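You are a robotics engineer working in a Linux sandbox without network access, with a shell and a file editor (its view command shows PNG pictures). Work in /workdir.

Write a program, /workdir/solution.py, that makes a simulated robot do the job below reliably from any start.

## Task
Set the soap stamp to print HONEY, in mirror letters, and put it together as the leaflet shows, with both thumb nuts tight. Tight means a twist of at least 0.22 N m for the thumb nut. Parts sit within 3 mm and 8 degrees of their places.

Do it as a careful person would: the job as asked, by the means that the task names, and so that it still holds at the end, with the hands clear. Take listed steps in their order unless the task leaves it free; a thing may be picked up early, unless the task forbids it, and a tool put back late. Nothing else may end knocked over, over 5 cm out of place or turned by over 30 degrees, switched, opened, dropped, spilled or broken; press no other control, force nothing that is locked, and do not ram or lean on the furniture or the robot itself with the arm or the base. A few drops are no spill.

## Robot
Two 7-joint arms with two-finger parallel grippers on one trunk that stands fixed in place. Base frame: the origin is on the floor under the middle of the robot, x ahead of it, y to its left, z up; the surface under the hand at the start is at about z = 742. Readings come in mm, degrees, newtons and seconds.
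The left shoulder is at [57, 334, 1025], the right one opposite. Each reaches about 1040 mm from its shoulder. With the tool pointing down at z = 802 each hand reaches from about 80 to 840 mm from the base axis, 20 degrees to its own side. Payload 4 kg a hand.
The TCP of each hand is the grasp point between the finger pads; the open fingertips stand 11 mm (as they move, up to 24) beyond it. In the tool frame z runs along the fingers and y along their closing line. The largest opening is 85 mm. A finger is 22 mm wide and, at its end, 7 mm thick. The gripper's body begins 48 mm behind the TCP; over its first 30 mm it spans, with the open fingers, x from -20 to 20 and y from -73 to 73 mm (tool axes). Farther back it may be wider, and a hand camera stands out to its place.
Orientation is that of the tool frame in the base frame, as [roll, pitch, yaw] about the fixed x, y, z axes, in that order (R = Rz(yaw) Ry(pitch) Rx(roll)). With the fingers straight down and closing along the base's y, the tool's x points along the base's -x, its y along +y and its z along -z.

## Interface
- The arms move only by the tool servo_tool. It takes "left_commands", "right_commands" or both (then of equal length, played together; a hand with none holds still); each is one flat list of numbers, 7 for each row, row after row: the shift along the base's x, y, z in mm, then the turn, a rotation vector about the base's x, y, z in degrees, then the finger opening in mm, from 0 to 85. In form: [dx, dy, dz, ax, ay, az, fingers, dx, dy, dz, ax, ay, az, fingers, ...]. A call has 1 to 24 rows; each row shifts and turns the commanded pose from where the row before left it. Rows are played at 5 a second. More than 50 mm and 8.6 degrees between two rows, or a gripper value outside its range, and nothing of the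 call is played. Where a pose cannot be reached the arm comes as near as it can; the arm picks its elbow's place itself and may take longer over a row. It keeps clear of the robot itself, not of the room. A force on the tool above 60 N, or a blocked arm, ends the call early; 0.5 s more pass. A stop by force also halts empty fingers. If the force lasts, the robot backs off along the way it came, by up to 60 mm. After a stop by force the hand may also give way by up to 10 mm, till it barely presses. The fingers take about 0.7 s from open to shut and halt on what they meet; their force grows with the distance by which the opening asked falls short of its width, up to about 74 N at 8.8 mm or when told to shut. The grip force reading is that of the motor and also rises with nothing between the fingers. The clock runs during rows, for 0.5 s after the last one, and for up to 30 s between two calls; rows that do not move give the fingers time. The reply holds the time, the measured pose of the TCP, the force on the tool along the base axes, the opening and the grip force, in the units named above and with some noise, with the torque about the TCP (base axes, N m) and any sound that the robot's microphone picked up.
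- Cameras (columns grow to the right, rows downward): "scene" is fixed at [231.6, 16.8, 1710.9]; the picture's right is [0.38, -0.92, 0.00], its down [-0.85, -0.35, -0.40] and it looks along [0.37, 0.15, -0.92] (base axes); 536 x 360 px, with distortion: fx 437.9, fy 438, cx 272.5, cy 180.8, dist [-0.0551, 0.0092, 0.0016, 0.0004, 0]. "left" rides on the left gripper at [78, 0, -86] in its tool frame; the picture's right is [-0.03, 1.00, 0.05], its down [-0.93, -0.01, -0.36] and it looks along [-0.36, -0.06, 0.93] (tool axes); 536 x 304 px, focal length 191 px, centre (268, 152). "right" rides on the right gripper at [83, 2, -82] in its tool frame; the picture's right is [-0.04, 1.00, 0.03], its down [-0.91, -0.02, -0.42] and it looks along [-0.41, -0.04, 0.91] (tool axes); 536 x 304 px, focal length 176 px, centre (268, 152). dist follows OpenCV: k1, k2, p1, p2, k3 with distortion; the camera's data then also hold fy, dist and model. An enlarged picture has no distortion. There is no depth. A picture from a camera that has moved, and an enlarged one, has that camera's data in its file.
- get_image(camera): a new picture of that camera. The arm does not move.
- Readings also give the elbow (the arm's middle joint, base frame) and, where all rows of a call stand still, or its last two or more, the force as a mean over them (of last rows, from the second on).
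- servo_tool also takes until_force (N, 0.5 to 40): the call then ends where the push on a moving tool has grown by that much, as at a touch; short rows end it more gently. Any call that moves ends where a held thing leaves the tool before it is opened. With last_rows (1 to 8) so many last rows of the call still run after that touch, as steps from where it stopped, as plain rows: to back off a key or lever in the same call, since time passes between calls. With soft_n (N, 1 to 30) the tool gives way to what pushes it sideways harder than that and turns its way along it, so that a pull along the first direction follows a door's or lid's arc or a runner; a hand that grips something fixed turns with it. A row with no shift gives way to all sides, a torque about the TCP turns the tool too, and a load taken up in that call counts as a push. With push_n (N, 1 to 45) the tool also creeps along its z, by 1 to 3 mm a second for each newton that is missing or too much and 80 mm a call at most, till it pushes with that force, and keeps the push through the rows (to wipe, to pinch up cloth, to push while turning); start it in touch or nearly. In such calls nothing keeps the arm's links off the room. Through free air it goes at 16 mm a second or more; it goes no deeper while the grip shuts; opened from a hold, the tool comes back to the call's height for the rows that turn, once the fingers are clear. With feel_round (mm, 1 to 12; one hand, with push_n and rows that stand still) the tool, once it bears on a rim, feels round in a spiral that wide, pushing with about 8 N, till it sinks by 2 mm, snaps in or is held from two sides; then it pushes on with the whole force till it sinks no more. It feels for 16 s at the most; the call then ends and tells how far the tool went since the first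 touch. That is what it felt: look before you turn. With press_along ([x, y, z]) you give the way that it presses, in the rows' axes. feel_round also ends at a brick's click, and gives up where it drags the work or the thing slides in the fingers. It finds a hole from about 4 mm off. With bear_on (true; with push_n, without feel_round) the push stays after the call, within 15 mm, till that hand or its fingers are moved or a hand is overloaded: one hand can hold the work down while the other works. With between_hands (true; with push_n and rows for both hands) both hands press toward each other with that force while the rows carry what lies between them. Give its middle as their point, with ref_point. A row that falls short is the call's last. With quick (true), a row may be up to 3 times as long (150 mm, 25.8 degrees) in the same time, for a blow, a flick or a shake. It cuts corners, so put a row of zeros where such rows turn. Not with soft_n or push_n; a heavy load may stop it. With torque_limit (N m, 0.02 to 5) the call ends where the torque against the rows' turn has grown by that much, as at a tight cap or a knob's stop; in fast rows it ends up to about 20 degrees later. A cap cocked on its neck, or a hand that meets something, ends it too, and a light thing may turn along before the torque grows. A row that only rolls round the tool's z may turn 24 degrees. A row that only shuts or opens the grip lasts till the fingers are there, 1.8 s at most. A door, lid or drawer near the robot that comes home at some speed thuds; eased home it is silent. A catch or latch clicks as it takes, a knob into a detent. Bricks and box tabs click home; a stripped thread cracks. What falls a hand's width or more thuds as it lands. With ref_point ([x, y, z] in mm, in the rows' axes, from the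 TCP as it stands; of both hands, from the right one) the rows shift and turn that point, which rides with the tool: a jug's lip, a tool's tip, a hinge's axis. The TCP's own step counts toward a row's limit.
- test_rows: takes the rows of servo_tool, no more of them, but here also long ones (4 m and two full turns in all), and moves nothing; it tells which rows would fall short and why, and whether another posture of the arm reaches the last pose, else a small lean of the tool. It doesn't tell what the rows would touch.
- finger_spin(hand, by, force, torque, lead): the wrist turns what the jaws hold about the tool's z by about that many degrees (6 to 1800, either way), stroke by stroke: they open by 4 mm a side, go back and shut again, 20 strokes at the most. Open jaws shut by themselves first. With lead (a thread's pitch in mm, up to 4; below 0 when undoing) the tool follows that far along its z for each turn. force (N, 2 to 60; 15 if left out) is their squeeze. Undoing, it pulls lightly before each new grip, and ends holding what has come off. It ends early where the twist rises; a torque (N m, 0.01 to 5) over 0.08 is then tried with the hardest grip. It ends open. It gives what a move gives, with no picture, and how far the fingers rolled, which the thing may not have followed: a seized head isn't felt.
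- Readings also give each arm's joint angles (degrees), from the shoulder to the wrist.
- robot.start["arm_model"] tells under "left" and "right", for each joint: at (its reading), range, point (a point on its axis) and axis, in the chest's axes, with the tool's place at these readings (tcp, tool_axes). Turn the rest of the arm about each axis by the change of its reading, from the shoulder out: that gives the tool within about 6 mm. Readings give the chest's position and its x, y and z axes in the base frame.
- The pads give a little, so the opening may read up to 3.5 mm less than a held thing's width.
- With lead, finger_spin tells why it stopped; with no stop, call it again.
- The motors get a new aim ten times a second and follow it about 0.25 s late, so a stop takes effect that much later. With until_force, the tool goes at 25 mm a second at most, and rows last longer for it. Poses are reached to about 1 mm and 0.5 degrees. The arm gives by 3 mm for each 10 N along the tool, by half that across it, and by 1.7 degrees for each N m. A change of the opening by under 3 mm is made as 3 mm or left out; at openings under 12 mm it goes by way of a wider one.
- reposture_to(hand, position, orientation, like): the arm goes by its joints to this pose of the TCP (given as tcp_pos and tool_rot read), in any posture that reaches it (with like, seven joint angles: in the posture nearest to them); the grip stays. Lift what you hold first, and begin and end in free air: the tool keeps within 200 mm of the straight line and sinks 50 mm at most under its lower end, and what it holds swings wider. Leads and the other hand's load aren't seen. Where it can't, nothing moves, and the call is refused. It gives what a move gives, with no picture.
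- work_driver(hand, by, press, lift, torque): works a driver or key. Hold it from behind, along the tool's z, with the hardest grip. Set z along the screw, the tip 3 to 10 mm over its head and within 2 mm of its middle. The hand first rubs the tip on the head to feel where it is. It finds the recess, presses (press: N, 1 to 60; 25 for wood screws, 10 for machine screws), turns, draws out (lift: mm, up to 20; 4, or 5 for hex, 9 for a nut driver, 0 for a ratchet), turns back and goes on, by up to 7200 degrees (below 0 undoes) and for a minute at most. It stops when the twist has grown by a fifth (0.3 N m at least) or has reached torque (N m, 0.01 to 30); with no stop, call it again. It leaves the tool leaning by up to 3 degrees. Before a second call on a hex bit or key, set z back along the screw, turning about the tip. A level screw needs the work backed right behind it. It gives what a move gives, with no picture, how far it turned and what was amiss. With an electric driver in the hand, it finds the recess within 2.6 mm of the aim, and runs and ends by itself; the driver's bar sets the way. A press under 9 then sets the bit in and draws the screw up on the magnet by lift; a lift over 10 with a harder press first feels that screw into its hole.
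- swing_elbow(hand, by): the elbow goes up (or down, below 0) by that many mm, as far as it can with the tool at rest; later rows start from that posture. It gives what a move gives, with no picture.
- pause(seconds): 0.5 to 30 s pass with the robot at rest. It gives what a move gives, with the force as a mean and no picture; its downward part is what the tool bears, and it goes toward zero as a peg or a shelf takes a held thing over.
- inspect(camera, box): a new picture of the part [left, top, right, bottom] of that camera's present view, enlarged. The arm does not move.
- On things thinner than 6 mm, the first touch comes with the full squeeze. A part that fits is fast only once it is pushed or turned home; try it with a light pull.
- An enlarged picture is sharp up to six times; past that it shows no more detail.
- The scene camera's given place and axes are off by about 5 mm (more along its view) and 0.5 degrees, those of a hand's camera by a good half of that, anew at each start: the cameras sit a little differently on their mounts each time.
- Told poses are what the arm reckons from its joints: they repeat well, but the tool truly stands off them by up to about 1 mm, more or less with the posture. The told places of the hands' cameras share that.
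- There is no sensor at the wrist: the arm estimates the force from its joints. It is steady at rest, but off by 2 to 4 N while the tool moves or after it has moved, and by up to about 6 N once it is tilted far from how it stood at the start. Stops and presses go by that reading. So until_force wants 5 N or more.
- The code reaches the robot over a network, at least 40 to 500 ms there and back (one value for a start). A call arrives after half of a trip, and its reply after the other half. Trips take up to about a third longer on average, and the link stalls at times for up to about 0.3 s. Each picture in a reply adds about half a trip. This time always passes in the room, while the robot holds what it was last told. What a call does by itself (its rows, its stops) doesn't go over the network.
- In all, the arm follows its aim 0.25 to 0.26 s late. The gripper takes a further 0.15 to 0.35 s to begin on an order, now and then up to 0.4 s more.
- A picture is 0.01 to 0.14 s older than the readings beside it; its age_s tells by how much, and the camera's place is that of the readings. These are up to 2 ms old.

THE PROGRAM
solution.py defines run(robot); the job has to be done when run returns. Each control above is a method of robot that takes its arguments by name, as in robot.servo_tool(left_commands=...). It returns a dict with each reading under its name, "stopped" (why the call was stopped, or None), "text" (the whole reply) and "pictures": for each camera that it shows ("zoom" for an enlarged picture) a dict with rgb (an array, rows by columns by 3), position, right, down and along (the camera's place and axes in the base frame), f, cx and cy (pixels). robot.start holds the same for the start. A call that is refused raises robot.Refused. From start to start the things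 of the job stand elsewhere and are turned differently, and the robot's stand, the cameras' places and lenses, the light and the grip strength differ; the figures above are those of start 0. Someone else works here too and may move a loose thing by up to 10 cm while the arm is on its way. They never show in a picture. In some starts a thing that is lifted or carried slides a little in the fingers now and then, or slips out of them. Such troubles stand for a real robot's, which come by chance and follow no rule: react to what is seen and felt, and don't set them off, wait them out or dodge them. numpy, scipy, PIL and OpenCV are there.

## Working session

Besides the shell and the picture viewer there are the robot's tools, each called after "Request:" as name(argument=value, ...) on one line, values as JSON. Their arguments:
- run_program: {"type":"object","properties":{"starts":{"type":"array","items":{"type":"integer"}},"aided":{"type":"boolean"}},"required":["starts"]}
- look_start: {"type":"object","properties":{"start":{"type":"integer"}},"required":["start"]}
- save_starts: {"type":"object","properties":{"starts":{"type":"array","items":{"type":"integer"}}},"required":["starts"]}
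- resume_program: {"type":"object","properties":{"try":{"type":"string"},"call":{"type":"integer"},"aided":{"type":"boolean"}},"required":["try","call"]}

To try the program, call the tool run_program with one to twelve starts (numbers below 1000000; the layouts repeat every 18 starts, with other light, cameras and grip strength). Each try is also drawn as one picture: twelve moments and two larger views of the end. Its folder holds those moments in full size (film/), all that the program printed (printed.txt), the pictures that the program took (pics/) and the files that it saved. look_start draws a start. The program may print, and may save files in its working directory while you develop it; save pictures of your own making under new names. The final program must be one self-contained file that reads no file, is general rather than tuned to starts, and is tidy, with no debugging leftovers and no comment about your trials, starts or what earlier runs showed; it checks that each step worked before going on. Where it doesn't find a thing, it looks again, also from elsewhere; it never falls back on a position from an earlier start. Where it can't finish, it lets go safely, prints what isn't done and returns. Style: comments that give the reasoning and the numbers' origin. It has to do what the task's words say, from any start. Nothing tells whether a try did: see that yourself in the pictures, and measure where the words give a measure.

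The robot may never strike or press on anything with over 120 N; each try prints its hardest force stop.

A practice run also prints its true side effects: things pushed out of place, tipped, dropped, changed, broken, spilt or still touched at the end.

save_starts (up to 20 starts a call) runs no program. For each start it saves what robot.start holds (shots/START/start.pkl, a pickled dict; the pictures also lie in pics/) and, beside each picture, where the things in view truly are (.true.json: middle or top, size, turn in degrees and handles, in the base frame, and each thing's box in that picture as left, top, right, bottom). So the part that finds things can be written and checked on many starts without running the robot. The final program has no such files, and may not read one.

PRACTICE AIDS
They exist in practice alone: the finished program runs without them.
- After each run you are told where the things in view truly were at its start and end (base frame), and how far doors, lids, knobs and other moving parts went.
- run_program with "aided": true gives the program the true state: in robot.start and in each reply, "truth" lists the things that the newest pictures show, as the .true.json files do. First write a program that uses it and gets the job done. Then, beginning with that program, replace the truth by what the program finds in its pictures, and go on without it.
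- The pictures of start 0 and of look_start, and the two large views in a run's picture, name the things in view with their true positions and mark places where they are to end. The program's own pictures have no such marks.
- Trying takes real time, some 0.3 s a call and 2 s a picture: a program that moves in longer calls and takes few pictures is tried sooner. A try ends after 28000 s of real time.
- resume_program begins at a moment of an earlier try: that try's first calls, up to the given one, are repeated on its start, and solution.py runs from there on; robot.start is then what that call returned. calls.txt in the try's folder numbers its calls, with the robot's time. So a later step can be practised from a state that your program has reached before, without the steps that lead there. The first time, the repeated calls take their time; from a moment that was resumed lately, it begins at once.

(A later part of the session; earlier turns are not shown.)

```bash
cd /workdir && ls && cat mk.sh && wc -l src/*.py && cat src/80_job.py
```

```text
dev
mk.sh
pics
runs
shots
solution.py
src
start0
tools
#!/bin/bash
cd /workdir; cat src/*.py "$@" dev/hooks.py > solution.py; python -c "import ast;ast.parse(open('solution.py').read())"
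   85 src/10_geometry.py
  199 src/20_shapes.py
  286 src/30_vision.py
  241 src/40_finding.py
  203 src/50_arm.py
  133 src/60_planning.py
  164 src/70_bench.py
  259 src/80_job.py
 1570 total
# ---------------------------------------------------------------------------
# The job
# ---------------------------------------------------------------------------

# Places in the base's frame, in the leaflet's order. Mirrored, the word runs from right to left.
# entry: the height at which the part's foot meets its pocket or stud. A nut first rests on the stud's chamfer.
Seat = collections.namedtuple("Seat", "shape letter x z yaw entry")
SEATS = ([Seat(BLOCK, letter, (i - 2) * POCKET_PITCH, 12.3, 0, BASE_TOP) for i, letter in enumerate("HONEY"[::-1])]
         + [Seat(SPACER, None, x, BASE_TOP, 0, STUD_TOP) for x in (-STUD_X, STUD_X)]
         + [Seat(CLAMP, None, 0, 33, 0, STUD_TOP)]
         + [Seat(GUIDE, None, x, 39, 180 * (x < 0), STUD_TOP) for x in (-STUD_X, STUD_X)]
         + [Seat(NUT, None, x, 59, 0, STUD_TOP) for x in (-STUD_X, STUD_X)])
NUT_HOME, THREAD_PITCH = 51, 1.25  # the nut's foot on the guide; the studs are M8
TWIST, LAST_TWIST = 0.32, 0.45  # N m: 0.22 is asked for and the wrist errs by 0.1; the base stays put up to 0.65
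SQUEEZE = 7  # mm under a part's width, which is about 60 N
LEEWAY = 2.5  # mm; the task allows 3
SEEN = 0.25  # from close by, a part's likeness is 0.4 or more, and that of an empty place under 0.2
MAX_DRAG = 44  # the base has to end within 50 mm of where it stood
PROUD = 3.2  # a part that is in feels up to 2 mm too high; the lowest rim, the clamp's rail, is 5 mm high
MAX_LIFTS, MAX_LOOKS = 80, 6  # lifts in all (12 would do), and looks over the table between two of them


class Job(Bench):
    lifts = looks = 0

    def seated(self, seat):
        part = Thing(seat.shape, self.base.at(pose([seat.x, 0, seat.z], Z * seat.yaw)), self.base.size)
        part.letter = seat.letter
        return part

    def sits(self, part, seat):
        """Whether the part is in the seat; a nut may be anywhere on its thread."""
        misses = np.array([step_between(goal.T, part.T) for goal in alike(self.seated(seat))])
        if seat.shape is NUT:
            misses[:, 2], misses[:, 5] = np.maximum(misses[:, 2], 0), 0
        return ((norm(misses[:, :3], axis=1) < LEEWAY) & (norm(misses[:, 3:], axis=1) < 8)).any()

    def lift_of(self, part):
        return self.table + CARRY - part.bottom()

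    def examine(self, arm, part, poses):
        """Looks at a loose part from the tool poses, and corrects where it is taken to be."""
        others, views, seen = self.things(part), [], part
        for T in poses:
            arm.move(T)
            views.append(arm.look(part.corners(), 10))
            guess = search([seen], views, others, 1, grid(around(5, 1), around(5, 1), [0]))
            seen = best_fit(guess, views, others, reaches=(1, 0.7, 0.5, 0.4), rise=0)
            if likeness(seen, views[-1:], others, 1.2)[0] < SEEN or norm(seen.middle() - part.middle()) > 4:
                raise Setback(f"the {named(part)} is not where it should be")
        seen = second_opinion(seen, views, others)
        if part.shape is BLOCK:
            seen = read_letter(seen, views, others)
        part.T, part.letter, part.score = seen.T, seen.letter, seen.score

    def pick(self, arm, part, grasp):
        """Lifts the part, unless a close look at it calls for another plan."""
        lift, before = self.lift_of(part), copy.copy(part)
        self.hover(arm, part.T @ grasp.T, lift)
        arm.grip(grasp.width + 40)  # out of the camera's way
        self.examine(arm, part, [raised(part.T @ grasp.T, height) for height in (lift, min(lift, 45))])
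        if part.letter != before.letter or norm(step_between(before.T, part.T)[3:]) > 20:
            return False
        arm.grip(grasp.width + PLAY)
        if arm.lower(part.T @ grasp.T, 8) > 2:
            raise Setback(f"the fingers met something on their way to the {named(part)}")
        arm.grip(grasp.width - SQUEEZE)
        if abs(arm.width - grasp.width) > 2:
            arm.grip(max(arm.width, grasp.width) + PLAY)
            raise Setback(f"the fingers did not close squarely on the {named(part)}")
        self.loose.remove(part)
        self.lifts, self.looks = self.lifts + 1, 0
        arm.hold(part, grasp, self.things())
        arm.move(raised(arm.T, 12), 3)
        arm.move(raised(arm.T, lift - 12))
        return True

    def let_go(self, arm, level):
        """Opens the fingers, draws the hand up and sees that the part stays where it is, its origin at that level."""
        part, arm.held = levelled(arm.load()), None
        part.T[2, 3] = level
        self.loose.append(part)
        arm.grip(arm.width + PLAY)
        poses = [raised(arm.T, height) for height in (35, max(60, self.lift_of(part)))]
        arm.move(poses[0], 6)
        arm.grip(arm.width + 30)
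        self.examine(arm, part, poses)
        return part

    def put_down(self, arm, target):
        self.hover(arm, target.T @ inv(arm.held.T), self.lift_of(target))
        arm.look_past_load(target.corners())
        arm.settle(raised(target.T @ inv(arm.held.T), 40))
        if arm.lower(raised(target.T @ inv(arm.held.T), -3), 6) > 8:
            self.wood[np.hypot(CHART_X[:, None] - target.T[0, 3], CHART_Y - target.T[1, 3]) < 30] = 0
            raise Setback(f"something lies where the {named(target)} was to be put down")
        self.let_go(arm, target.T[2, 3])

    def insert(self, arm, target, seat):
        """Sets the held part into its seat. One that will not go in is put aside, to be taken afresh."""
        def tool(height):
            return raised(self.base.T @ local @ inv(arm.held.T), height)

        local, entry = inv(self.base.T) @ target.T, (seat.entry - seat.z) * self.base.size
        lift = self.lift_of(target)
        views = [self.sight_base(arm, tool(0), lift)]
        arm.move(tool(lift))
        for nudge in 1.5 * np.array([0 * X, 0 * X, Y, -Y, X, -X]):  # the chamfers catch a part from about that far
            arm.move(tool(entry + 10))
            views.append(arm.look_past_load(carry(self.base.placing(), BASE_DETAILS.corners)))
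            self.refit_base(views)
            aside = pose(self.base.T[:3, :3] @ nudge)
            arm.settle(aside @ tool(entry + 4))
            # A stop on a chamfer passes once the part has slid down it, so the hand presses a second time.
            if any(arm.lower(aside @ tool(-4), 12) < 4 + PROUD for _ in range(2)):
                if not self.sits(self.let_go(arm, target.T[2, 3]), seat):
                    raise Setback(f"the {named(seat)} does not sit right")
                return
            arm.move(raised(arm.T, tool(entry + 10)[2, 3] - arm.T[2, 3]), 3)
            views = []
        arm.move(tool(lift))
        self.put_aside(arm)

    def sight_base(self, arm, T, lift):
        """Brings the load over the base and makes sure that this is still there. A wide load is first held aside."""
        aside = unit(T[:3, 1] * (1 - Z)) * 60 * (arm.held.shape.radius > 30)
        self.hover(arm, pose(aside * np.sign(aside @ (arm.shoulder - T[:3, 3]))) @ T, lift)
        view = arm.look_past_load(self.base.corners())
        score, shift = self.match_stamp(self.base, [view])
        if score < 0.4 or norm(shift) > 2.5:  # where it is, the score is 0.65 or more
            raise Setback("the stamp base is not where it was")
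        return view

    def put_aside(self, arm):
        part = arm.load()
        spot = self.free_spot(part)
        self.put_down(arm, part.moved(pose(spot - np.r_[part.middle()[:2], part.bottom()]) @ part.T))

    def over_stud(self, x, height):
        """The arm that can best hold its tool upright at that height of the stud, the tool's pose, and its room to spare."""
        options = []
        for arm, yaw in itertools.product(self.arms, range(0, 360, 30)):
            T = self.base.at(fingers_down([x, 0, height], yaw))
            joints, spare = arm.posture(raised(T, 75), T)
            options.append((spare - abs(joints[6]) / 100 - norm(T[:3, 3] - arm.T[:3, 3]) / 200, arm, T))
        return max(options, key=lambda option: option[0])

    def draw_base_nearer(self):
        """A nut is turned with the tool upright. If a stud is too far out for that, the base is drawn in by the other."""
        (spare, _, far), (_, arm, near) = sorted((self.over_stud(x, STUD_TOP) for x in (-STUD_X, STUD_X)),
                                                 key=lambda option: option[0])
        pull = unit(near[:3, 3] - far[:3, 3])
        way = 0
        rim = carry(self.base.placing(), BASE.skin[:, 0])
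        while (norm(self.base.T[:3, 3] + (way + 2) * pull - self.origin) <= MAX_DRAG
               and all(thing.gap(rim + (way + 2) * pull).min() > min(2, thing.gap(rim).min() - 1)
                       for thing in self.fixtures + self.loose)):
            way += 2
        if spare > 0 or way < 6:
            return
        self.hover(arm, near, 60)
        arm.grip(30)
        self.refit_base([arm.look(self.base.corners())])
        if arm.lower(near, 8) > 2:
            raise Setback("the fingers met something on their way to the stud")
        arm.grip(0)
        arm.move(pose(way * pull) @ arm.T, 2)
        self.base = self.base.moved(pose(pull * (pull @ step_between(near, arm.T)[:3])) @ self.base.T)
        arm.grip(60)
        arm.move(raised(arm.T, 70))
        self.seek_base([self.base], [arm.look(self.base.corners(), 10)])

    def tighten(self, nut, seat):
        """Runs the nut down its thread until the wrist feels the twist asked for, and sees that it is down."""
        _, arm, T = self.over_stud(seat.x, NUT_HOME + 9)  # the fingertips stay just over the guide's lip
        width = HOLDS[NUT][0].width * nut.size
        home = self.seated(seat._replace(z=NUT_HOME))
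        T, to_go = raised(T, fingertip(width)), nut.T[2, 3] - home.T[2, 3]
        self.hover(arm, T, 50)
        arm.grip(width + PLAY)
        arm.lower(raised(T, to_go), 8)
        for _ in range(6):
            arm.settle(frame(T[:3, 3] + max(0, to_go) * Z, arm.T[:3, 0], -Z))
            reply = arm.call("finger_spin", hand=arm.name, by=720, force=20, torque=TWIST, lead=THREAD_PITCH)
            to_go -= 2 * THREAD_PITCH * nut.size
            if reply["stopped"]:
                break
        arm.call("finger_spin", hand=arm.name, by=15, force=60, torque=LAST_TWIST, lead=THREAD_PITCH)
        arm.move(raised(arm.T, 40))
        arm.grip(70)
        views = [arm.look(home.corners(), 15)]
        guesses = [home.moved(home.T @ turned(Z * turn)) for turn in range(0, 30, 5)]
        nut.T = search(guesses, views, self.things(nut), 1, grid([0], [0], np.arange(-3, 10, 0.5)))[0].T
        if "torque asked for" not in (reply["stopped"] or "") or nut.T[2, 3] > home.T[2, 3] + LEEWAY:
            raise Setback("the thumb nut is not tight")

    def advance(self, seat):
        """Takes one step toward filling the seat."""
        fitting = [part for part in self.loose if part.shape is seat.shape and part.letter == seat.letter]
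        unread = [part for part in self.loose if part.shape is seat.shape and not part.letter]
        for part in fitting:
            if self.sits(part, seat):
                if seat.shape is NUT:
                    self.tighten(part, seat)
                self.loose.remove(part)
                self.mounted.append(part.moved(inv(self.base.T) @ part.T))
                return
        if not fitting + unread:
            raise Setback(f"the {named(seat)} is nowhere to be seen")
        if len(self.mounted) == 5:
            self.draw_base_nearer()
        part = max(fitting or unread, key=lambda t: t.score)
        spot = self.free_spot(part)
        goals = alike(self.seated(seat)) if fitting else set_aside(part, spot, [Z])
        transfer = plan_transfer(self.arms, part, goals, self.things(part), spot, seat.shape is NUT)
        part.T = transfer.part.T
        if self.pick(transfer.arm, part, transfer.grasp):
            if fitting and transfer.final:
                self.insert(transfer.arm, transfer.target, seat)
            else:
                self.put_down(transfer.arm, transfer.target)

    def back_off(self):
        """Draws the hands straight up and puts down what they hold."""
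        for arm in self.arms:
            rise = self.lift_of(arm.load()) if arm.held else self.table + CARRY + 30 - arm.T[2, 3]
            arm.move(raised(arm.T, max(0, rise)), 5)
            if arm.held:
                self.put_aside(arm)

    def assemble(self):
        """Works through the seats in their order; after any setback the table is looked over from other places."""
        shifts = itertools.cycle([(0, 0), (-30, -50), (20, 0), (-40, 20), (10, -70)])
        informed = False
        while len(self.mounted) < len(SEATS) and self.lifts < MAX_LIFTS and (informed or self.looks < MAX_LOOKS):
            seat = SEATS[len(self.mounted)]
            try:
                if not informed:
                    self.looks += 1
                    self.back_off()
                    self.survey(next(shifts), seat.shape)
                self.advance(seat)
                informed = True
            except Setback as setback:
                print(f"Looking again: {setback}.")
                informed = False


def run(robot):
    job = Job(robot)
    job.assemble()
    try:
        job.back_off()
        for arm in job.arms:
            job.park(arm)
    except Setback as setback:
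        print(f"The hands are not clear: {setback}.")
    missing = [named(seat) for seat in SEATS[len(job.mounted):]]
    print(f"Not done: {', '.join(missing)}." if missing else "The stamp is set to HONEY and both nuts are tight.")
```

```bash
cd /workdir && cat src/50_arm.py src/70_bench.py
```

```text
# ---------------------------------------------------------------------------
# One arm, with its gripper and camera
# ---------------------------------------------------------------------------

PICTURE = np.array([536, 304])


class Setback(Exception):
    """Something is not as expected; the table has to be looked over again."""


class Refusal(Setback):
    """The robot has turned a move down, and nothing has moved."""


class Arm:
    LIMITS = np.array([165, 120, 165, 140, 165, 113, 163])  # the joints' ranges, less some room for corrections
    SWIVELS = (15, -10, 40)  # how far the elbow may lean outward, best first

    def __init__(self, robot, name):
        self.robot, self.name = robot, name
        self.side = 1 if name == "left" else -1
        model = robot.start["arm_model"][name]
        joint = np.array(model["point"])
        self.shoulder = np.r_[joint[0, :2], joint[1, 2]] + robot.start["chest position"]
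        self.links = norm(np.diff([*joint[1::2], model["tcp"]], axis=0), axis=1)
        self.note(robot.start)
        picture = robot.start["pictures"][name]
        self.focal = picture["f"]
        self.mount = inv(self.T) @ frame(picture["position"], picture["right"], picture["along"])
        self.palette = (0.3, 0.1, -0.4)  # light wood and blue, until they are measured
        self.wall = 560 if name == "left" else np.inf  # the table's left end is against a wall; measured later
        self.opening = 85
        self.held = None  # the part in the fingers, posed in the tool's frame
        self.as_taken = None  # that part before it was lifted, and a view of it then

    def note(self, reply):
        self.T = pose(reply[self.name + "_tcp_pos"])
        self.T[:3, :3] = Rotation.from_euler("xyz", reply[self.name + "_tool_rot"], degrees=True).as_matrix()
        self.width = reply[self.name + "_gripper_width"]
        self.joints = np.array(reply[self.name + "_joint angles"])
        self.force = np.array(reply[self.name + "_wrist_force"])
        return reply

    def call(self, control, **arguments):
        try:
            reply = self.note(getattr(self.robot, control)(**arguments))
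        except self.robot.Refused as refusal:
            raise Refusal(f"the {self.name} arm refuses a move ({refusal})") from refusal
        if self.held and self.width < self.opening + 2:
            lost, self.held = self.held, None
            raise Setback(f"the {named(lost)} has slipped out of the fingers")
        return reply

    def forward(self, joints):
        """The tool's pose for these joint angles. The right arm is the left one's mirror image."""
        T = mirror = np.diag([1, self.side, 1, 1])
        for axis, turn, link in zip((-Z, Y, Z, Y, Z, Y, Z), joints, (0, 0, *self.links[:2], 0, 0, self.links[2])):
            T = T @ turned(axis * turn) @ pose(Z * link)
        return pose(self.shoulder) @ T @ turned(Z * 180) @ mirror

    def solve(self, poses, swivel):
        """Joint angles for an array of tool poses, and how many degrees they keep from the nearest limit."""
        def axes(z):
            return np.stack([np.cross(hinge, unit(z)), hinge, unit(z)], -1)

        def euler(R):
            return [np.arctan2(R[..., 1, 2], R[..., 0, 2]), np.arccos(np.clip(R[..., 2, 2], -1, 1)),
                    np.arctan2(R[..., 2, 1], -R[..., 2, 0])]

        upper, fore, hand = self.links
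        mirror = np.diag([1, self.side, 1])
        tool = mirror @ poses[..., :3, :3] @ mirror * [-1, -1, 1]
        wrist = (poses[..., :3, 3] - self.shoulder) @ mirror - hand * tool[..., 2]
        span = norm(wrist, axis=-1, keepdims=True)
        along = (span ** 2 + upper ** 2 - fore ** 2) / (2 * span)
        outward = unit(np.cross(Z, wrist))
        lean = np.cross(unit(wrist), outward) * np.cos(np.radians(swivel)) + outward * np.sin(np.radians(swivel))
        elbow = unit(wrist) * along + lean * np.sqrt(np.maximum(upper ** 2 - along ** 2, 1))
        hinge = unit(np.cross(elbow, wrist))
        bend = np.arccos((unit(elbow) * unit(wrist - elbow)).sum(-1))
        angles = [*euler(axes(elbow)), bend, *euler(axes(wrist - elbow).swapaxes(-1, -2) @ tool)]
        joints = np.degrees(np.stack(angles, -1)) * [-1, 1, 1, 1, 1, 1, 1]
        # The elbow is to stay a little bent, and the wrist clear of the trunk, the shoulder's axis and the wall.
        outermost = np.maximum(np.maximum(elbow, wrist)[..., 1] + self.shoulder[1] + 60, poses[..., 1, 3] + 105)
        spare = [(self.LIMITS - abs(joints)).min(-1), joints[..., 3] - 14, (wrist[..., 0] - 240) / 3,
                 (norm(wrist[..., :2], axis=-1) - 360) / 3, (self.wall - outermost) / 3]
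        return joints, np.min(spare, axis=0)

    def posture(self, poses, onward):
        """The best joint angles for poses from which the tool is to go straight onward, and their room to spare."""
        options = [(*self.solve(poses, swivel), self.solve(onward, swivel)[1]) for swivel in self.SWIVELS]
        joints = np.array([option[0] for option in options])
        spare = np.array([np.minimum(np.minimum(*option[1:]), 15) for option in options])
        return np.choose(spare.argmax(0)[..., None], joints), spare.max(0)

    def expect(self, T):
        if norm(step_between(self.T, T)) > 8:
            raise Setback(f"the {self.name} hand did not get to where it was sent")

    def swing(self, T, joints):
        turn = Rotation.from_matrix(T[:3, :3]).as_euler("xyz", degrees=True)
        self.call("reposture_to", hand=self.name, position=T[:3, 3].tolist(), orientation=turn.tolist(),
                  like=joints.tolist())
        self.expect(T)

    def play(self, steps, **options):
        rows = [float(value) for step in steps for value in (*step, self.opening)]
        return self.call("servo_tool", **{self.name + "_commands": rows}, **options)

    def steps_to(self, T, pace):
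        step = step_between(self.T, T)
        count = int(np.clip(np.ceil(max(norm(step[:3]) / pace, norm(step[3:]) / 5)), 1, 24))
        return [step / count] * count

    def move(self, T, pace=12):
        """Goes straight to T, by up to pace mm a row. After a push the first move falls short by what the arm gave."""
        for tolerance in (2, 5):
            if norm(step_between(self.T, T)) > tolerance and self.play(self.steps_to(T, pace))["stopped"]:
                break
        self.expect(T)

    def settle(self, T):
        """Goes to T as exactly as can be. Very short moves come out twice as long as asked."""
        self.move(T, 6)
        for _ in range(4):
            if norm(step_between(self.T, T)[:2]) > 0.35:
                self.play([step_between(self.T, T) / 2])

    def lower(self, T, force):
        """Goes down to T in stages that set the course right, and stops at a touch. Returns how far it fell short."""
        for height, pace in ((20, 3), (6, 2.5), (0, 1.5)):
            if self.T[2, 3] > T[2, 3] + 1.3 * height:
                if self.play(self.steps_to(raised(T, height), pace), until_force=force)["stopped"]:
                    break
        return self.T[2, 3] - T[2, 3]

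    def grip(self, opening):
        self.opening = float(np.clip(opening, 0, 85))
        self.play([np.zeros(6)] * 2)

    def hold(self, part, grasp, others):
        """Notes how the part sits between the shut fingers: these have squared it, and a picture tells the rest."""
        held = part.moved(pose(carry(inv(self.T), (part.T @ grasp.T)[:3, 3]) * (1 - Y)) @ inv(grasp.T))
        view = self.look(part.corners(), 5)
        x = adjust(lambda x: [(view, view.camera(), part.moved(view.tool @ nudged(held, x).T))],
                   np.array([1, 0.2, 0, 0, 1, 0, 0]), (1, 0.7, 0.5, 0.4), others)
        self.held = nudged(held, x)
        self.as_taken = self.held, view

    def load(self):
        return self.held.moved(self.T @ self.held.T)

    def look_past_load(self, points):
        """A view of the points that also shows whether the load has slid."""
        view = self.look(np.r_[self.load().corners(), points], 5)
        self.held = follow_slide(*self.as_taken, view)
        view.hand.append(self.load())
        return view

    def rest(self):
        self.call("pause", seconds=0.5)

    def picture(self, corner, columns, rows):
        """A view pieced together from tiles that are enlarged four times."""
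        tile = PICTURE // 4
        tiles = [[self.robot.inspect(camera=self.name, box=(corner + tile * [[i, j], [i + 1, j + 1]]).ravel().tolist())
                  ["pictures"]["zoom"] for i in range(columns)] for j in range(rows)]
        first = tiles[0][0]
        return View(self, join_tiles([[t["rgb"] for t in row] for row in tiles]), first["f"], (first["cx"], first["cy"]))

    def look(self, points, margin=0):
        """A view that takes in the points and so many mm round them."""
        self.rest()
        rays = carry(inv(self.T @ self.mount), points)
        scale = self.focal / np.maximum(rays[:, 2:], 10)
        low = np.clip(((rays[:, :2] - margin) * scale).min(0) + PICTURE / 2, 0, PICTURE)
        high = np.clip(((rays[:, :2] + margin) * scale).max(0) + PICTURE / 2, 0, PICTURE)
        count = np.maximum(1, np.ceil((high - low) / (PICTURE // 4))).astype(int)
        size = count * PICTURE // 4
        return self.picture(np.clip((low + high - size) / 2, 0, PICTURE - size).astype(int), *count)

    def find_own_camera(self):
        """Corrects the camera's told place, which is some mm off, by the finger pads; returns the views taken."""
        views = []
        for opening in (85, 50, 20):
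            self.grip(opening)
            views.append(self.look(np.vstack([pad.corners() for pad in fingers(PAD, self.T, opening)])))
            views[-1].hand = []
        self.grip(85)
        shifts = grid(around(8, 0.4), around(8, 0.5), around(14, 1))  # this near, an edge is only 0.6 mm wide
        edges = sum(view.evidence(pad, [], shifts @ camera[:3, :3].T, 0.7)[0, 0]
                    for view, camera, pad in pad_sights(views, np.zeros(6)))
        self.mount = self.mount @ pose(-shifts[edges.argmax()])
        x = adjust(lambda x: pad_sights(views, x), np.array([1, 1, 2, 0.3, 0.3, 0.3]), (1, 0.7, 0.5, 0.3))
        self.mount = self.mount @ pose(x[:3], x[3:])
        return views


def pad_sights(views, x):
    return [(v, v.camera() @ pose(x[:3], x[3:]), pad) for v in views for pad in fingers(PAD, v.tool, v.opening)]


# ---------------------------------------------------------------------------
# What is known of the table, and moving safely over it
# ---------------------------------------------------------------------------

# Where each hand looks from (x, y, lean toward the wall); together they show every spot from three sides or more.
STATIONS = {"left": [(500, 370, 35), (700, 350, 20), (710, 220, 0), (690, 30, 0), (500, 80, 0), (520, 280, 0)],
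            "right": [(500, -420, 0), (700, -360, 0), (700, -160, 0), (650, 30, 0), (500, -20, 0), (520, -220, 0)]}
STOCK = collections.Counter({CLAMP: 1, GUIDE: 2, NUT: 2, BLOCK: 7, SPACER: 2})  # the easiest to recognise come first


class Bench:
    def __init__(self, robot):
        self.arms = [Arm(robot, "left"), Arm(robot, "right")]
        self.table = 742  # as the task tells it, good to 1 cm; measured under the base before anything is touched
        self.base, self.origin = None, None  # the stamp's base, and where it first stood
        self.wood = None
        self.fixtures, self.loose = [], []
        self.mounted = []  # the parts in their seats, posed in the base's frame

    def stamp(self):
        return [self.base] + [part.moved(self.base.T @ part.T) for part in self.mounted] if self.base else []

    def things(self, but=None):
        return [thing for thing in self.stamp() + self.fixtures + self.loose if thing is not but]

    def room_on_way(self, arm, route):
        """The room (up to 10 mm) that the hand and its load keep while the joints go evenly through these angles."""
        things, room = self.things(), []
        for leg in itertools.pairwise([arm.joints, *route]):
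            for T in map(arm.forward, np.linspace(*leg, 25)):
                load = carry(T @ arm.held.placing(), arm.held.shape.skin[:, 0]) if arm.held else T[None, :3, 3]
                room += [clearance(T, [arm.opening], things, self.table), *(thing.gap(load).min() for thing in things)]
        return min(room)

    def hover(self, arm, T, height):
        """Takes the tool to that height over T, with the other arm out of the way."""
        for other in self.arms:
            if other is not arm:
                self.park(other)
        self.fly(arm, raised(T, height), height)

    def fly(self, arm, T, descent=0):
        """Goes to T by the joints: directly if there is room, else by way of an upright, drawn-in posture."""
        joints = arm.posture(T, raised(T, -descent))[0]
        middle = (arm.joints + joints) / 2
        detours = [[], *([np.r_[middle[0], bow, middle[2], 92, 0, 88 - bow, middle[6]]] for bow in (33, 15))]
        if self.room_on_way(arm, [joints]) < 8:
            detours.sort(key=lambda stops: 2 * len(stops) - self.room_on_way(arm, [*stops, joints]))
        for stops in detours:
            with contextlib.suppress(Refusal):
                for stop in stops:
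                    arm.swing(arm.forward(stop), stop)
                arm.swing(T, joints)
                return
        raise Setback(f"the {arm.name} arm finds no way to where it is needed")

    def park(self, arm):
        T = fingers_down([460, arm.side * min(500, arm.wall - 170), self.table + 270], arm.side * -120)
        if norm(step_between(arm.T, T)) > 20:
            self.fly(arm, T)

    def photograph(self, arm, shift):
        views = []
        for x, y, lean in STATIONS[arm.name]:
            far = x > 600  # there the tool leans forward, to spare the arm's reach
            T = fingers_down([x + 20 * far + shift[0], y + shift[1], self.table + 230], arm.side * -90)
            self.fly(arm, stepped(T, [0, 0, 0, lean, -15 * far, 0]))
            arm.rest()
            views.append(arm.picture(np.array([67, 0]), 3, 3))
        self.park(arm)
        return views

    def survey(self, shift, needed):
        """Looks over the whole table with both hands' cameras and finds everything anew."""
        for arm in self.arms:
            self.park(arm)
            arm.grip(85)
        pad_views = [] if self.base else [arm.find_own_camera() for arm in self.arms]
        views = []
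        for arm in self.arms:
            own = self.photograph(arm, shift)
            arm.palette = measure_palette(own, self.table)
            views += own
        self.take_stock(views, pad_views, needed)

    def take_stock(self, views, pad_views, needed):
        charts, self.wood = draw_charts(views, self.table + 16)

        def find(shape, sizes, levels=(0,)):
            return find_large(shape, charts, views, self.things(), sizes, self.table + np.array(levels))

        wall = min(CHART_Y[rows.any(0)].max() for rows in np.array_split(self.wood[90:270], 4))
        self.arms[0].wall = max(wall, self.arms[0].wall) if self.base else wall  # shade only makes it seem nearer
        expected, self.fixtures, self.loose = self.loose, [], []
        if self.base:
            before, elsewhere = self.base, find_large(BASE, charts, views, [], [self.base.size], [self.table])
            self.seek_base([before, facing(elsewhere, before.T[:3, 1])], views)
            if norm(self.base.middle() - before.middle()) > 10:  # someone has given it a new place
                self.origin = self.base.T[:3, 3]
        else:
            self.calibrate(find(BASE, 1 + around(0.08, 0.04), around(12, 4)), views, pad_views)
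        self.fixtures.append(find(LEAFLET, 1 + around(0.125, 0.025)))
        self.fixtures.append(find(TYPE_BOARD, [self.base.size]))
        self.fixtures.append(facing(find(FITTINGS_BOARD, 0.95 + around(0.15, 0.03)), X, 90))
        if min(thing.score for thing in self.fixtures) < 0.16:  # their edges are faint: they score from 0.23 up
            raise Setback("the leaflet or a board cannot be made out")
        wanted = STOCK - collections.Counter(part.shape for part in self.mounted)
        self.loose = find_parts(wanted, needed, expected, views, self.things(), self.base.size, self.table)

    def calibrate(self, base, views, pad_views):
        """Finds the base's pose and size together with the cameras' mounts, so that all views of it agree."""
        def sights(x):
            result = []
            for arm, own, change in zip(self.arms, pad_views, x[7:].reshape(2, 6)):
                result += pad_sights(own, change)
                result += [(v, v.camera() @ pose(change[:3], change[3:]), nudged(Thing(shape, base.T, base.size), x))
                           for v in views if v.arm is arm for shape in (BASE, BASE_DETAILS)]
            return result

        if base.score < 0.25:
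            raise Setback("the stamp base is nowhere to be seen")
        x = adjust(sights, np.array([3, 3, 3, 0, 0, 2, 0.02] + [2, 2, 2, 0.4, 0.4, 0.4] * 2), (1.5, 1, 0.7, 0.5))
        for arm, change in zip(self.arms, x[7:].reshape(2, 6)):
            arm.mount = arm.mount @ pose(change[:3], change[3:])
        details = fit(nudged(Thing(BASE_DETAILS, base.T, base.size), x), views, reaches=(0.7, 0.5, 0.5), size=0.01)
        self.base = facing(Thing(BASE, details.T, details.size), X)  # so that the word reads from the robot's side
        self.origin, self.table = self.base.T[:3, 3], self.base.T[2, 3]

    def match_stamp(self, base, views):
        """How well the views bear out the base with all that is on it, and at what shift (of up to 8 mm) they do."""
        shifts = grid(around(8, 1), around(8, 1), [0])
        parts = [base] + [part.moved(base.T @ part.T) for part in self.mounted]
        scores = likeness(Thing(BASE_DETAILS, base.T, base.size), views, parts[1:], 1.5, shifts)
        scores += sum(likeness(part, views, [p for p in parts if p is not part], 1.5, shifts) for part in parts)
        return scores.max(), shifts[scores.argmax()]

    def seek_base(self, guesses, views):
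        """Finds the base anew, near one of the guesses."""
        guesses = [nudged(guess, np.r_[0, 0, 0, Z * turn, 0]) for guess in guesses for turn in around(6, 1)]
        scores, shifts = zip(*(self.match_stamp(g, nearest_views(views, g.middle(), 4)) for g in guesses))
        best = np.argmax(scores)
        self.base = guesses[best].moved(pose(shifts[best]) @ guesses[best].T)
        self.base.T[2, 3] = self.table
        self.refit_base(views)

    def refit_base(self, views):
        """Follows small shifts of the base. The height is left free in the fit, as the arm's own is off by up to 1 mm."""
        def sights(x):
            details = Thing(BASE_DETAILS, nudged(self.base, x).T, self.base.size)
            return [(view, view.camera(), details) for view in views]

        x = adjust(sights, np.array([0.4, 0.4, 0.4, 0, 0, 0.3, 0]), (2, 1.5, 1, 0.7, 0.5, 0.4), self.things(self.base))
        self.base = nudged(self.base, x * [1, 1, 0, 0, 0, 1, 0])

    def free_spot(self, part):
        """Bare table with room for a leaning hand round it, where both arms reach well."""
        cells = grid(CHART_X, CHART_Y)
        room = 2 * ndimage.distance_transform_edt(np.pad(self.wood, 1))[1:-1, 1:-1].ravel()
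        for thing in self.loose + [self.base]:
            if thing is not part:
                room = np.minimum(room, norm(cells - thing.middle()[:2], axis=1) - thing.shape.radius)
        return np.r_[cells[np.argmax(np.minimum(room, 65) - 0.1 * norm(cells - [450, 0], axis=1))], self.table]
```

```bash
cd /workdir && cat src/10_geometry.py src/20_shapes.py
```

```text
import collections
import contextlib
import copy
import functools
import itertools

import cv2
import numpy as np
from numpy.linalg import inv, norm
from scipy import ndimage
from scipy.spatial import ConvexHull, distance
from scipy.spatial.transform import Rotation

# ---------------------------------------------------------------------------
# Poses (4 x 4 matrices; mm and degrees)
# ---------------------------------------------------------------------------

X, Y, Z = np.eye(3)


def pose(shift=(0, 0, 0), turn=(0, 0, 0)):
    """Pose from a position and a rotation vector."""
    T = np.eye(4)
    T[:3, :3] = cv2.Rodrigues(np.radians(np.array(turn, float)))[0]
    T[:3, 3] = shift
    return T


def turned(turn):
    return pose(turn=turn)


def frame(origin, x, z):
    """Pose with the given z axis, and its x axis as near to x as can be."""
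    T = pose(origin)
    y = unit(np.cross(z, x))
    T[:3, :3] = np.c_[np.cross(y, unit(z)), y, unit(z)]
    return T


def unit(v):
    return v / (norm(v, axis=-1, keepdims=True) + 1e-12)


def carry(T, points):
    return np.asarray(points, float) @ T[:3, :3].T + T[:3, 3]


def step_between(a, b):
    """Shift and turn (base axes) that lead from pose a to pose b."""
    turn = Rotation.from_matrix(b[:3, :3] @ a[:3, :3].T).as_rotvec(degrees=True)
    return np.r_[b[:3, 3] - a[:3, 3], turn]


def stepped(T, step):
    """Pose T after a shift and a turn about its own origin (base axes)."""
    out = turned(step[3:6]) @ T
    out[:3, 3] = T[:3, 3] + step[:3]
    return out


def raised(T, height):
    """A pose, or an array of them, moved straight up."""
    T = T.copy()
    T[..., 2, 3] += height
    return T


def angle(a, b):
    return np.degrees(np.arccos(np.clip(unit(a) @ unit(b), -1, 1)))


def heading(v):
    return np.degrees(np.arctan2(v[1], v[0]))


def wrap(degrees):
    return (degrees + 180) % 360 - 180


def fingers_down(position, yaw):
    """Tool pose; at yaw 0 the hand's camera is on the robot's side."""
    return pose(position, Z * yaw) @ turned(Y * 180)


# ---------------------------------------------------------------------------
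# Shapes. All measures were taken from enlarged pictures, for a base 200 mm
# long; the kit's actual size is one common factor, found anew on the base.
# ---------------------------------------------------------------------------

COLOURS = 6
BLACK, BRASS, RED, BLUE, GREY, NOT_WOOD = range(COLOURS)


def ring(x, radius, z, corners=24):
    a = np.arange(corners) * 2 * np.pi / corners
    return np.c_[x + radius * np.cos(a), radius * np.sin(a), np.full(corners, z)]


def oblong(x, half_x, half_y, z):
    return np.array([[-1, -1, 0], [1, -1, 0], [1, 1, 0], [-1, 1, 0]]) * [half_x, half_y, 0] + [x, 0, z]


def box(xs, ys, zs, chamfer=0):
    """Corners of a box; a single number n stands for the span from -n to n."""
    corners = np.array(list(itertools.product(*[(-s, s) if np.isscalar(s) else s for s in (xs, ys, zs)])))
    inward = np.sign(corners.mean(0) - corners) * chamfer
    return np.unique(np.vstack([corners + inward * (1 - axis) for axis in (X, Y, Z)]), axis=0)


def drum(x, radius, bottom, top, chamfer=0, corners=24):
    levels = {(radius - chamfer, bottom), (radius, bottom + chamfer), (radius, top - chamfer), (radius - chamfer, top)}
    return np.vstack([ring(x, r, z, corners) for r, z in sorted(levels)])


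def dotted(a, b, spacing):
    count = max(1, round(norm(b - a) / spacing))
    return a + np.outer((np.arange(count) + 0.5) / count, b - a)


class Shape:
    """Convex solids (colour, corners) and marks (polygons, such as the rims of holes).

    edges: rows of point, direction and the normals of the two faces that meet there.
    skin: rows of point and normal, evenly spread over the solids; colours goes with it.
    """

    def __init__(self, solids, marks=(), spacing=1.5):
        self.corners = np.vstack([corners for _, corners in solids])
        self.middle = (self.corners.min(0) + self.corners.max(0)) / 2
        self.radius = norm(self.corners - self.middle, axis=1).max()
        self.planes, edges, skin = [], [], {}
        for colour, corners in solids:
            hull = ConvexHull(corners)
            normals = hull.equations[:, :3]
            self.planes.append(np.unique(hull.equations.round(5), axis=0))
            for i, triangle in enumerate([] if colour is None else corners[hull.simplices]):
                for k, j in enumerate(hull.neighbors[i]):
                    a, b = np.delete(triangle, k, axis=0)
                    if j > i and normals[i] @ normals[j] < 0.999:
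                        edges += [(p, unit(b - a), normals[i], normals[j]) for p in dotted(a, b, spacing)]
                for end in dotted(*triangle[1:], spacing):
                    for p in dotted(triangle[0], end, spacing):
                        skin[tuple(p // (2 * spacing))] = (p, normals[i]), colour
        for mark in marks:
            for a, b in zip(mark, np.roll(mark, 1, axis=0)):
                edges += [(p, unit(b - a), Z, -Z) for p in dotted(a, b, spacing)]
        self.edges = np.array(edges)
        self.skin, self.colours = map(np.array, zip(*skin.values()))


STUD_X, STUD_TOP, POCKET_PITCH, BASE_TOP = 74, 60, 15, 20
STUD_TIPS = [ring(x, 3, STUD_TOP) for x in (-STUD_X, STUD_X)]
STUDS = [(GREY, np.r_[drum(tip[:, 0].mean(), 3.9, BASE_TOP - 2, STUD_TOP - 2), tip]) for tip in STUD_TIPS]
POCKETS = [oblong(i * POCKET_PITCH, 6.25 - c, 8.25 - c, BASE_TOP - c) for i in range(-2, 3) for c in (0, 1)]
BASE = Shape([(GREY, box(100, 40, (0, BASE_TOP), 1))] + STUDS, POCKETS, 2)
BASE_DETAILS = Shape(STUDS, POCKETS + STUD_TIPS, 1.2)  # truer to fit than the outline, whose chamfer is hard to see
BLOCK = Shape([(BRASS, box(5, 7, (0, 9), 0.5)), (BRASS, box(7, 11, (8, 21), 0.8)),
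               (BLACK, box(6.5, 8, (20, 33), 0.5)), (None, box(5.2, 6.9, (32, 35)))],
              [oblong(0, 6.5, 8, 21), oblong(0, 6.2, 7.7, 33)])
SPACER = Shape([(BLACK, drum(0, 10, 0, 13, 0.5))], [ring(0, 5, z) for z in (0, 13)])
CLAMP = Shape([(GREY, box(95, 25, (0, 6), 0.5))]
              + [(GREY, box((46 * i, 90 * i), (18.3 * j, 24.6 * j), (5, 11), 0.5)) for i in (-1, 1) for j in (-1, 1)],
              [mark for z in (0, 6) for mark in (oblong(0, 38.9, 9.5, z), ring(-STUD_X, 5, z), ring(STUD_X, 5, z))], 2)
GUIDE = Shape([(RED, box((-36, 12), 18, (0, 11.5), 0.5)), (RED, box((-36, -30), 18, (0, 20), 0.5))],
              [ring(0, 5, z) for z in (0, 11.5)]
              + [np.array([(-30, -17.5, 11.5), (-30, 17.5, 11.5), (-30, 17.5, 19.7), (-30, -17.5, 19.7)])])
NUT = Shape([(BRASS, drum(0, 15, 5, 16, 0.5, corners=12)), (BRASS, drum(0, 9, 0, 6))],
            [ring(0, 4.3, z) for z in (0, 16)])
FITTINGS_BOARD = Shape([(BLUE, box(112, 117.5, (0, 8)))]
                       + [(BLUE, box((53 * i, 63 * i), (30, 90), (7, 20))) for i in (-1, 1)], spacing=4)
TYPE_BOARD = Shape([(BLUE, box(90, 85, (0, 8))), (BLUE, box(86, 77, (7, 16)))], spacing=4)
LEAFLET = Shape([(NOT_WOOD, carry(pose(Z * 4, Y * -60), box((0, 308), 215, (-4, 0)))),
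                 (None, box((2, 205), 212, (0, 2)))], spacing=8)


# Centre lines of the mirrored letters, as seen from above with the block's y pointing up the page.
# On the block they span 8 x 11.4 mm, and the strokes are 2.6 mm wide.
STROKES = {
    "H": [[(-1, -1), (-1, 1)], [(1, -1), (1, 1)], [(-1, 0), (1, 0)]],
    "O": [[(np.cos(a), np.sin(a)) for a in np.linspace(0, 2 * np.pi, 17)]],
    "N": [[(1, -1), (1, 1), (-1, -1), (-1, 1)]],
    "E": [[(-1, 1), (1, 1), (1, -1), (-1, -1)], [(1, 0), (-0.6, 0)]],
    "Y": [[(-1, 1), (0, 0), (1, 1)], [(0, 0), (0, -1)]],
    "K": [[(1, -1), (1, 1)], [(-1, 1), (1, 0), (-1, -1)]],
    "L": [[(1, 1), (1, -1), (-1, -1)]],
}


def strokes(letter):
    return [pair for line in STROKES[letter]
            for pair in itertools.pairwise(np.array([(4 * x, 5.7 * y, 35) for x, y in line]))]


def from_strokes(letter, points):
    """How far each point is from the letter's centre lines."""
    ink = np.vstack([dotted(a, b, 0.3) for a, b in strokes(letter)])
    return distance.cdist(points[:, :2], ink[:, :2]).min(1)


@functools.cache
def lettered_edges(letter):
    sides = np.array([(p + side * np.cross(Z, unit(b - a)), unit(b - a), Z, -Z)
                      for a, b in strokes(letter) for p in dotted(a, b, 1.5) for side in (-1.3, 1.3)])
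    return np.r_[BLOCK.edges, sides[from_strokes(letter, sides[:, 0]) > 1.2]]


class Thing:
    """A shape at a pose."""

    def __init__(self, shape, T, size=1.0):
        self.shape, self.T, self.size = shape, T, size
        self.letter, self.score = None, 0.0

    def moved(self, T):
        other = copy.copy(self)
        other.T = T
        return other

    def edges(self):
        return lettered_edges(self.letter) if self.letter else self.shape.edges

    def placing(self):
        return self.T * [self.size, self.size, self.size, 1]

    def at(self, local):
        """The pose of a frame that is given in the shape's own measures."""
        return pose(carry(self.placing(), local[:3, 3]) - carry(self.T, local[:3, 3])) @ self.T @ local

    def corners(self):
        return carry(self.placing(), self.shape.corners)

    def middle(self):
        return carry(self.placing(), self.shape.middle)

    def bottom(self):
        return self.corners()[:, 2].min()

    def gap(self, points):
        """About how far each point lies outside the thing (below 0: inside)."""
        local = carry(inv(self.placing()), points)
        return np.min([(local @ p[:, :3].T + p[:, 3]).max(-1) for p in self.shape.planes], axis=0) * self.size

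    def struck(self, points, eye):
        """Where the eye's line to each point first meets the thing: from 0 (at the point, or nowhere) to 1."""
        back = inv(self.placing())
        points, eye = carry(back, points), carry(back, eye)
        first = np.zeros(len(points))
        for p in self.shape.planes:
            closing = p[:, :3] @ (eye - points).T + 1e-9
            crossing = -(p[:, :3] @ points.T + p[:, 3:] + 0.05) / closing
            enters = np.where(closing < 0, crossing, 0).max(0, initial=0)
            leaves = np.where(closing > 0, crossing, 1).min(0, initial=1)
            first = np.maximum(first, leaves * (enters < leaves))
        return first

    def hides(self, points, eye):
        return self.struck(points, eye) > 0


def pad_layer(inner, outer):
    """A slice of the finger pad: 21.8 x 37.4 mm, the tip's corners rounded by 4.7."""
    bow = [(6.21 + 4.7 * np.cos(a), 4.7 * np.sin(a) - 4.7) for a in np.linspace(0, np.pi / 2, 6)]
    return np.array([(side * x, y, z) for x, z in bow + [(10.91, -37.35)] for side in (-1, 1) for y in (inner, outer)])


# A finger's origin is at the tip of its gripping face; its y points outward.
PAD = Shape([(BLACK, pad_layer(-0.08, 1.49)), (GREY, pad_layer(0, 6.55))], spacing=1.2)
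KNUCKLE = Shape([(BLACK, box(7.5, (6, 13.5), (-40, -6))), (BLACK, box(15, (2, 22), (-50, -36))),
                 (BLACK, box(20, (2, 33), (-62, -44)))], spacing=3)
PALM = Shape([(BLACK, box(20, 68, (-100, -48))), (BLACK, drum(0, 38, -170, -99, corners=12)),
              (BLACK, box((-55, -30), 16, (-118, -80))), (GREY, box((0, 78), 44, (-161, -137))),
              (BLACK, box((58, 102), 20, (-116, -77), 6)), (GREY, drum(0, 48, -350, -170, corners=12))], spacing=6)


def fingertip(opening):
    """How far the tips stand beyond the TCP: each finger swings on a link 57.5 mm long."""
    return np.sqrt(57.49 ** 2 - (opening / 2 - 5.7) ** 2) - 33.4


def fingers(shape, T, opening):
    return [Thing(shape, T @ turned(Z * turn) @ pose([0, opening / 2, fingertip(opening)])) for turn in (0, 180)]
```

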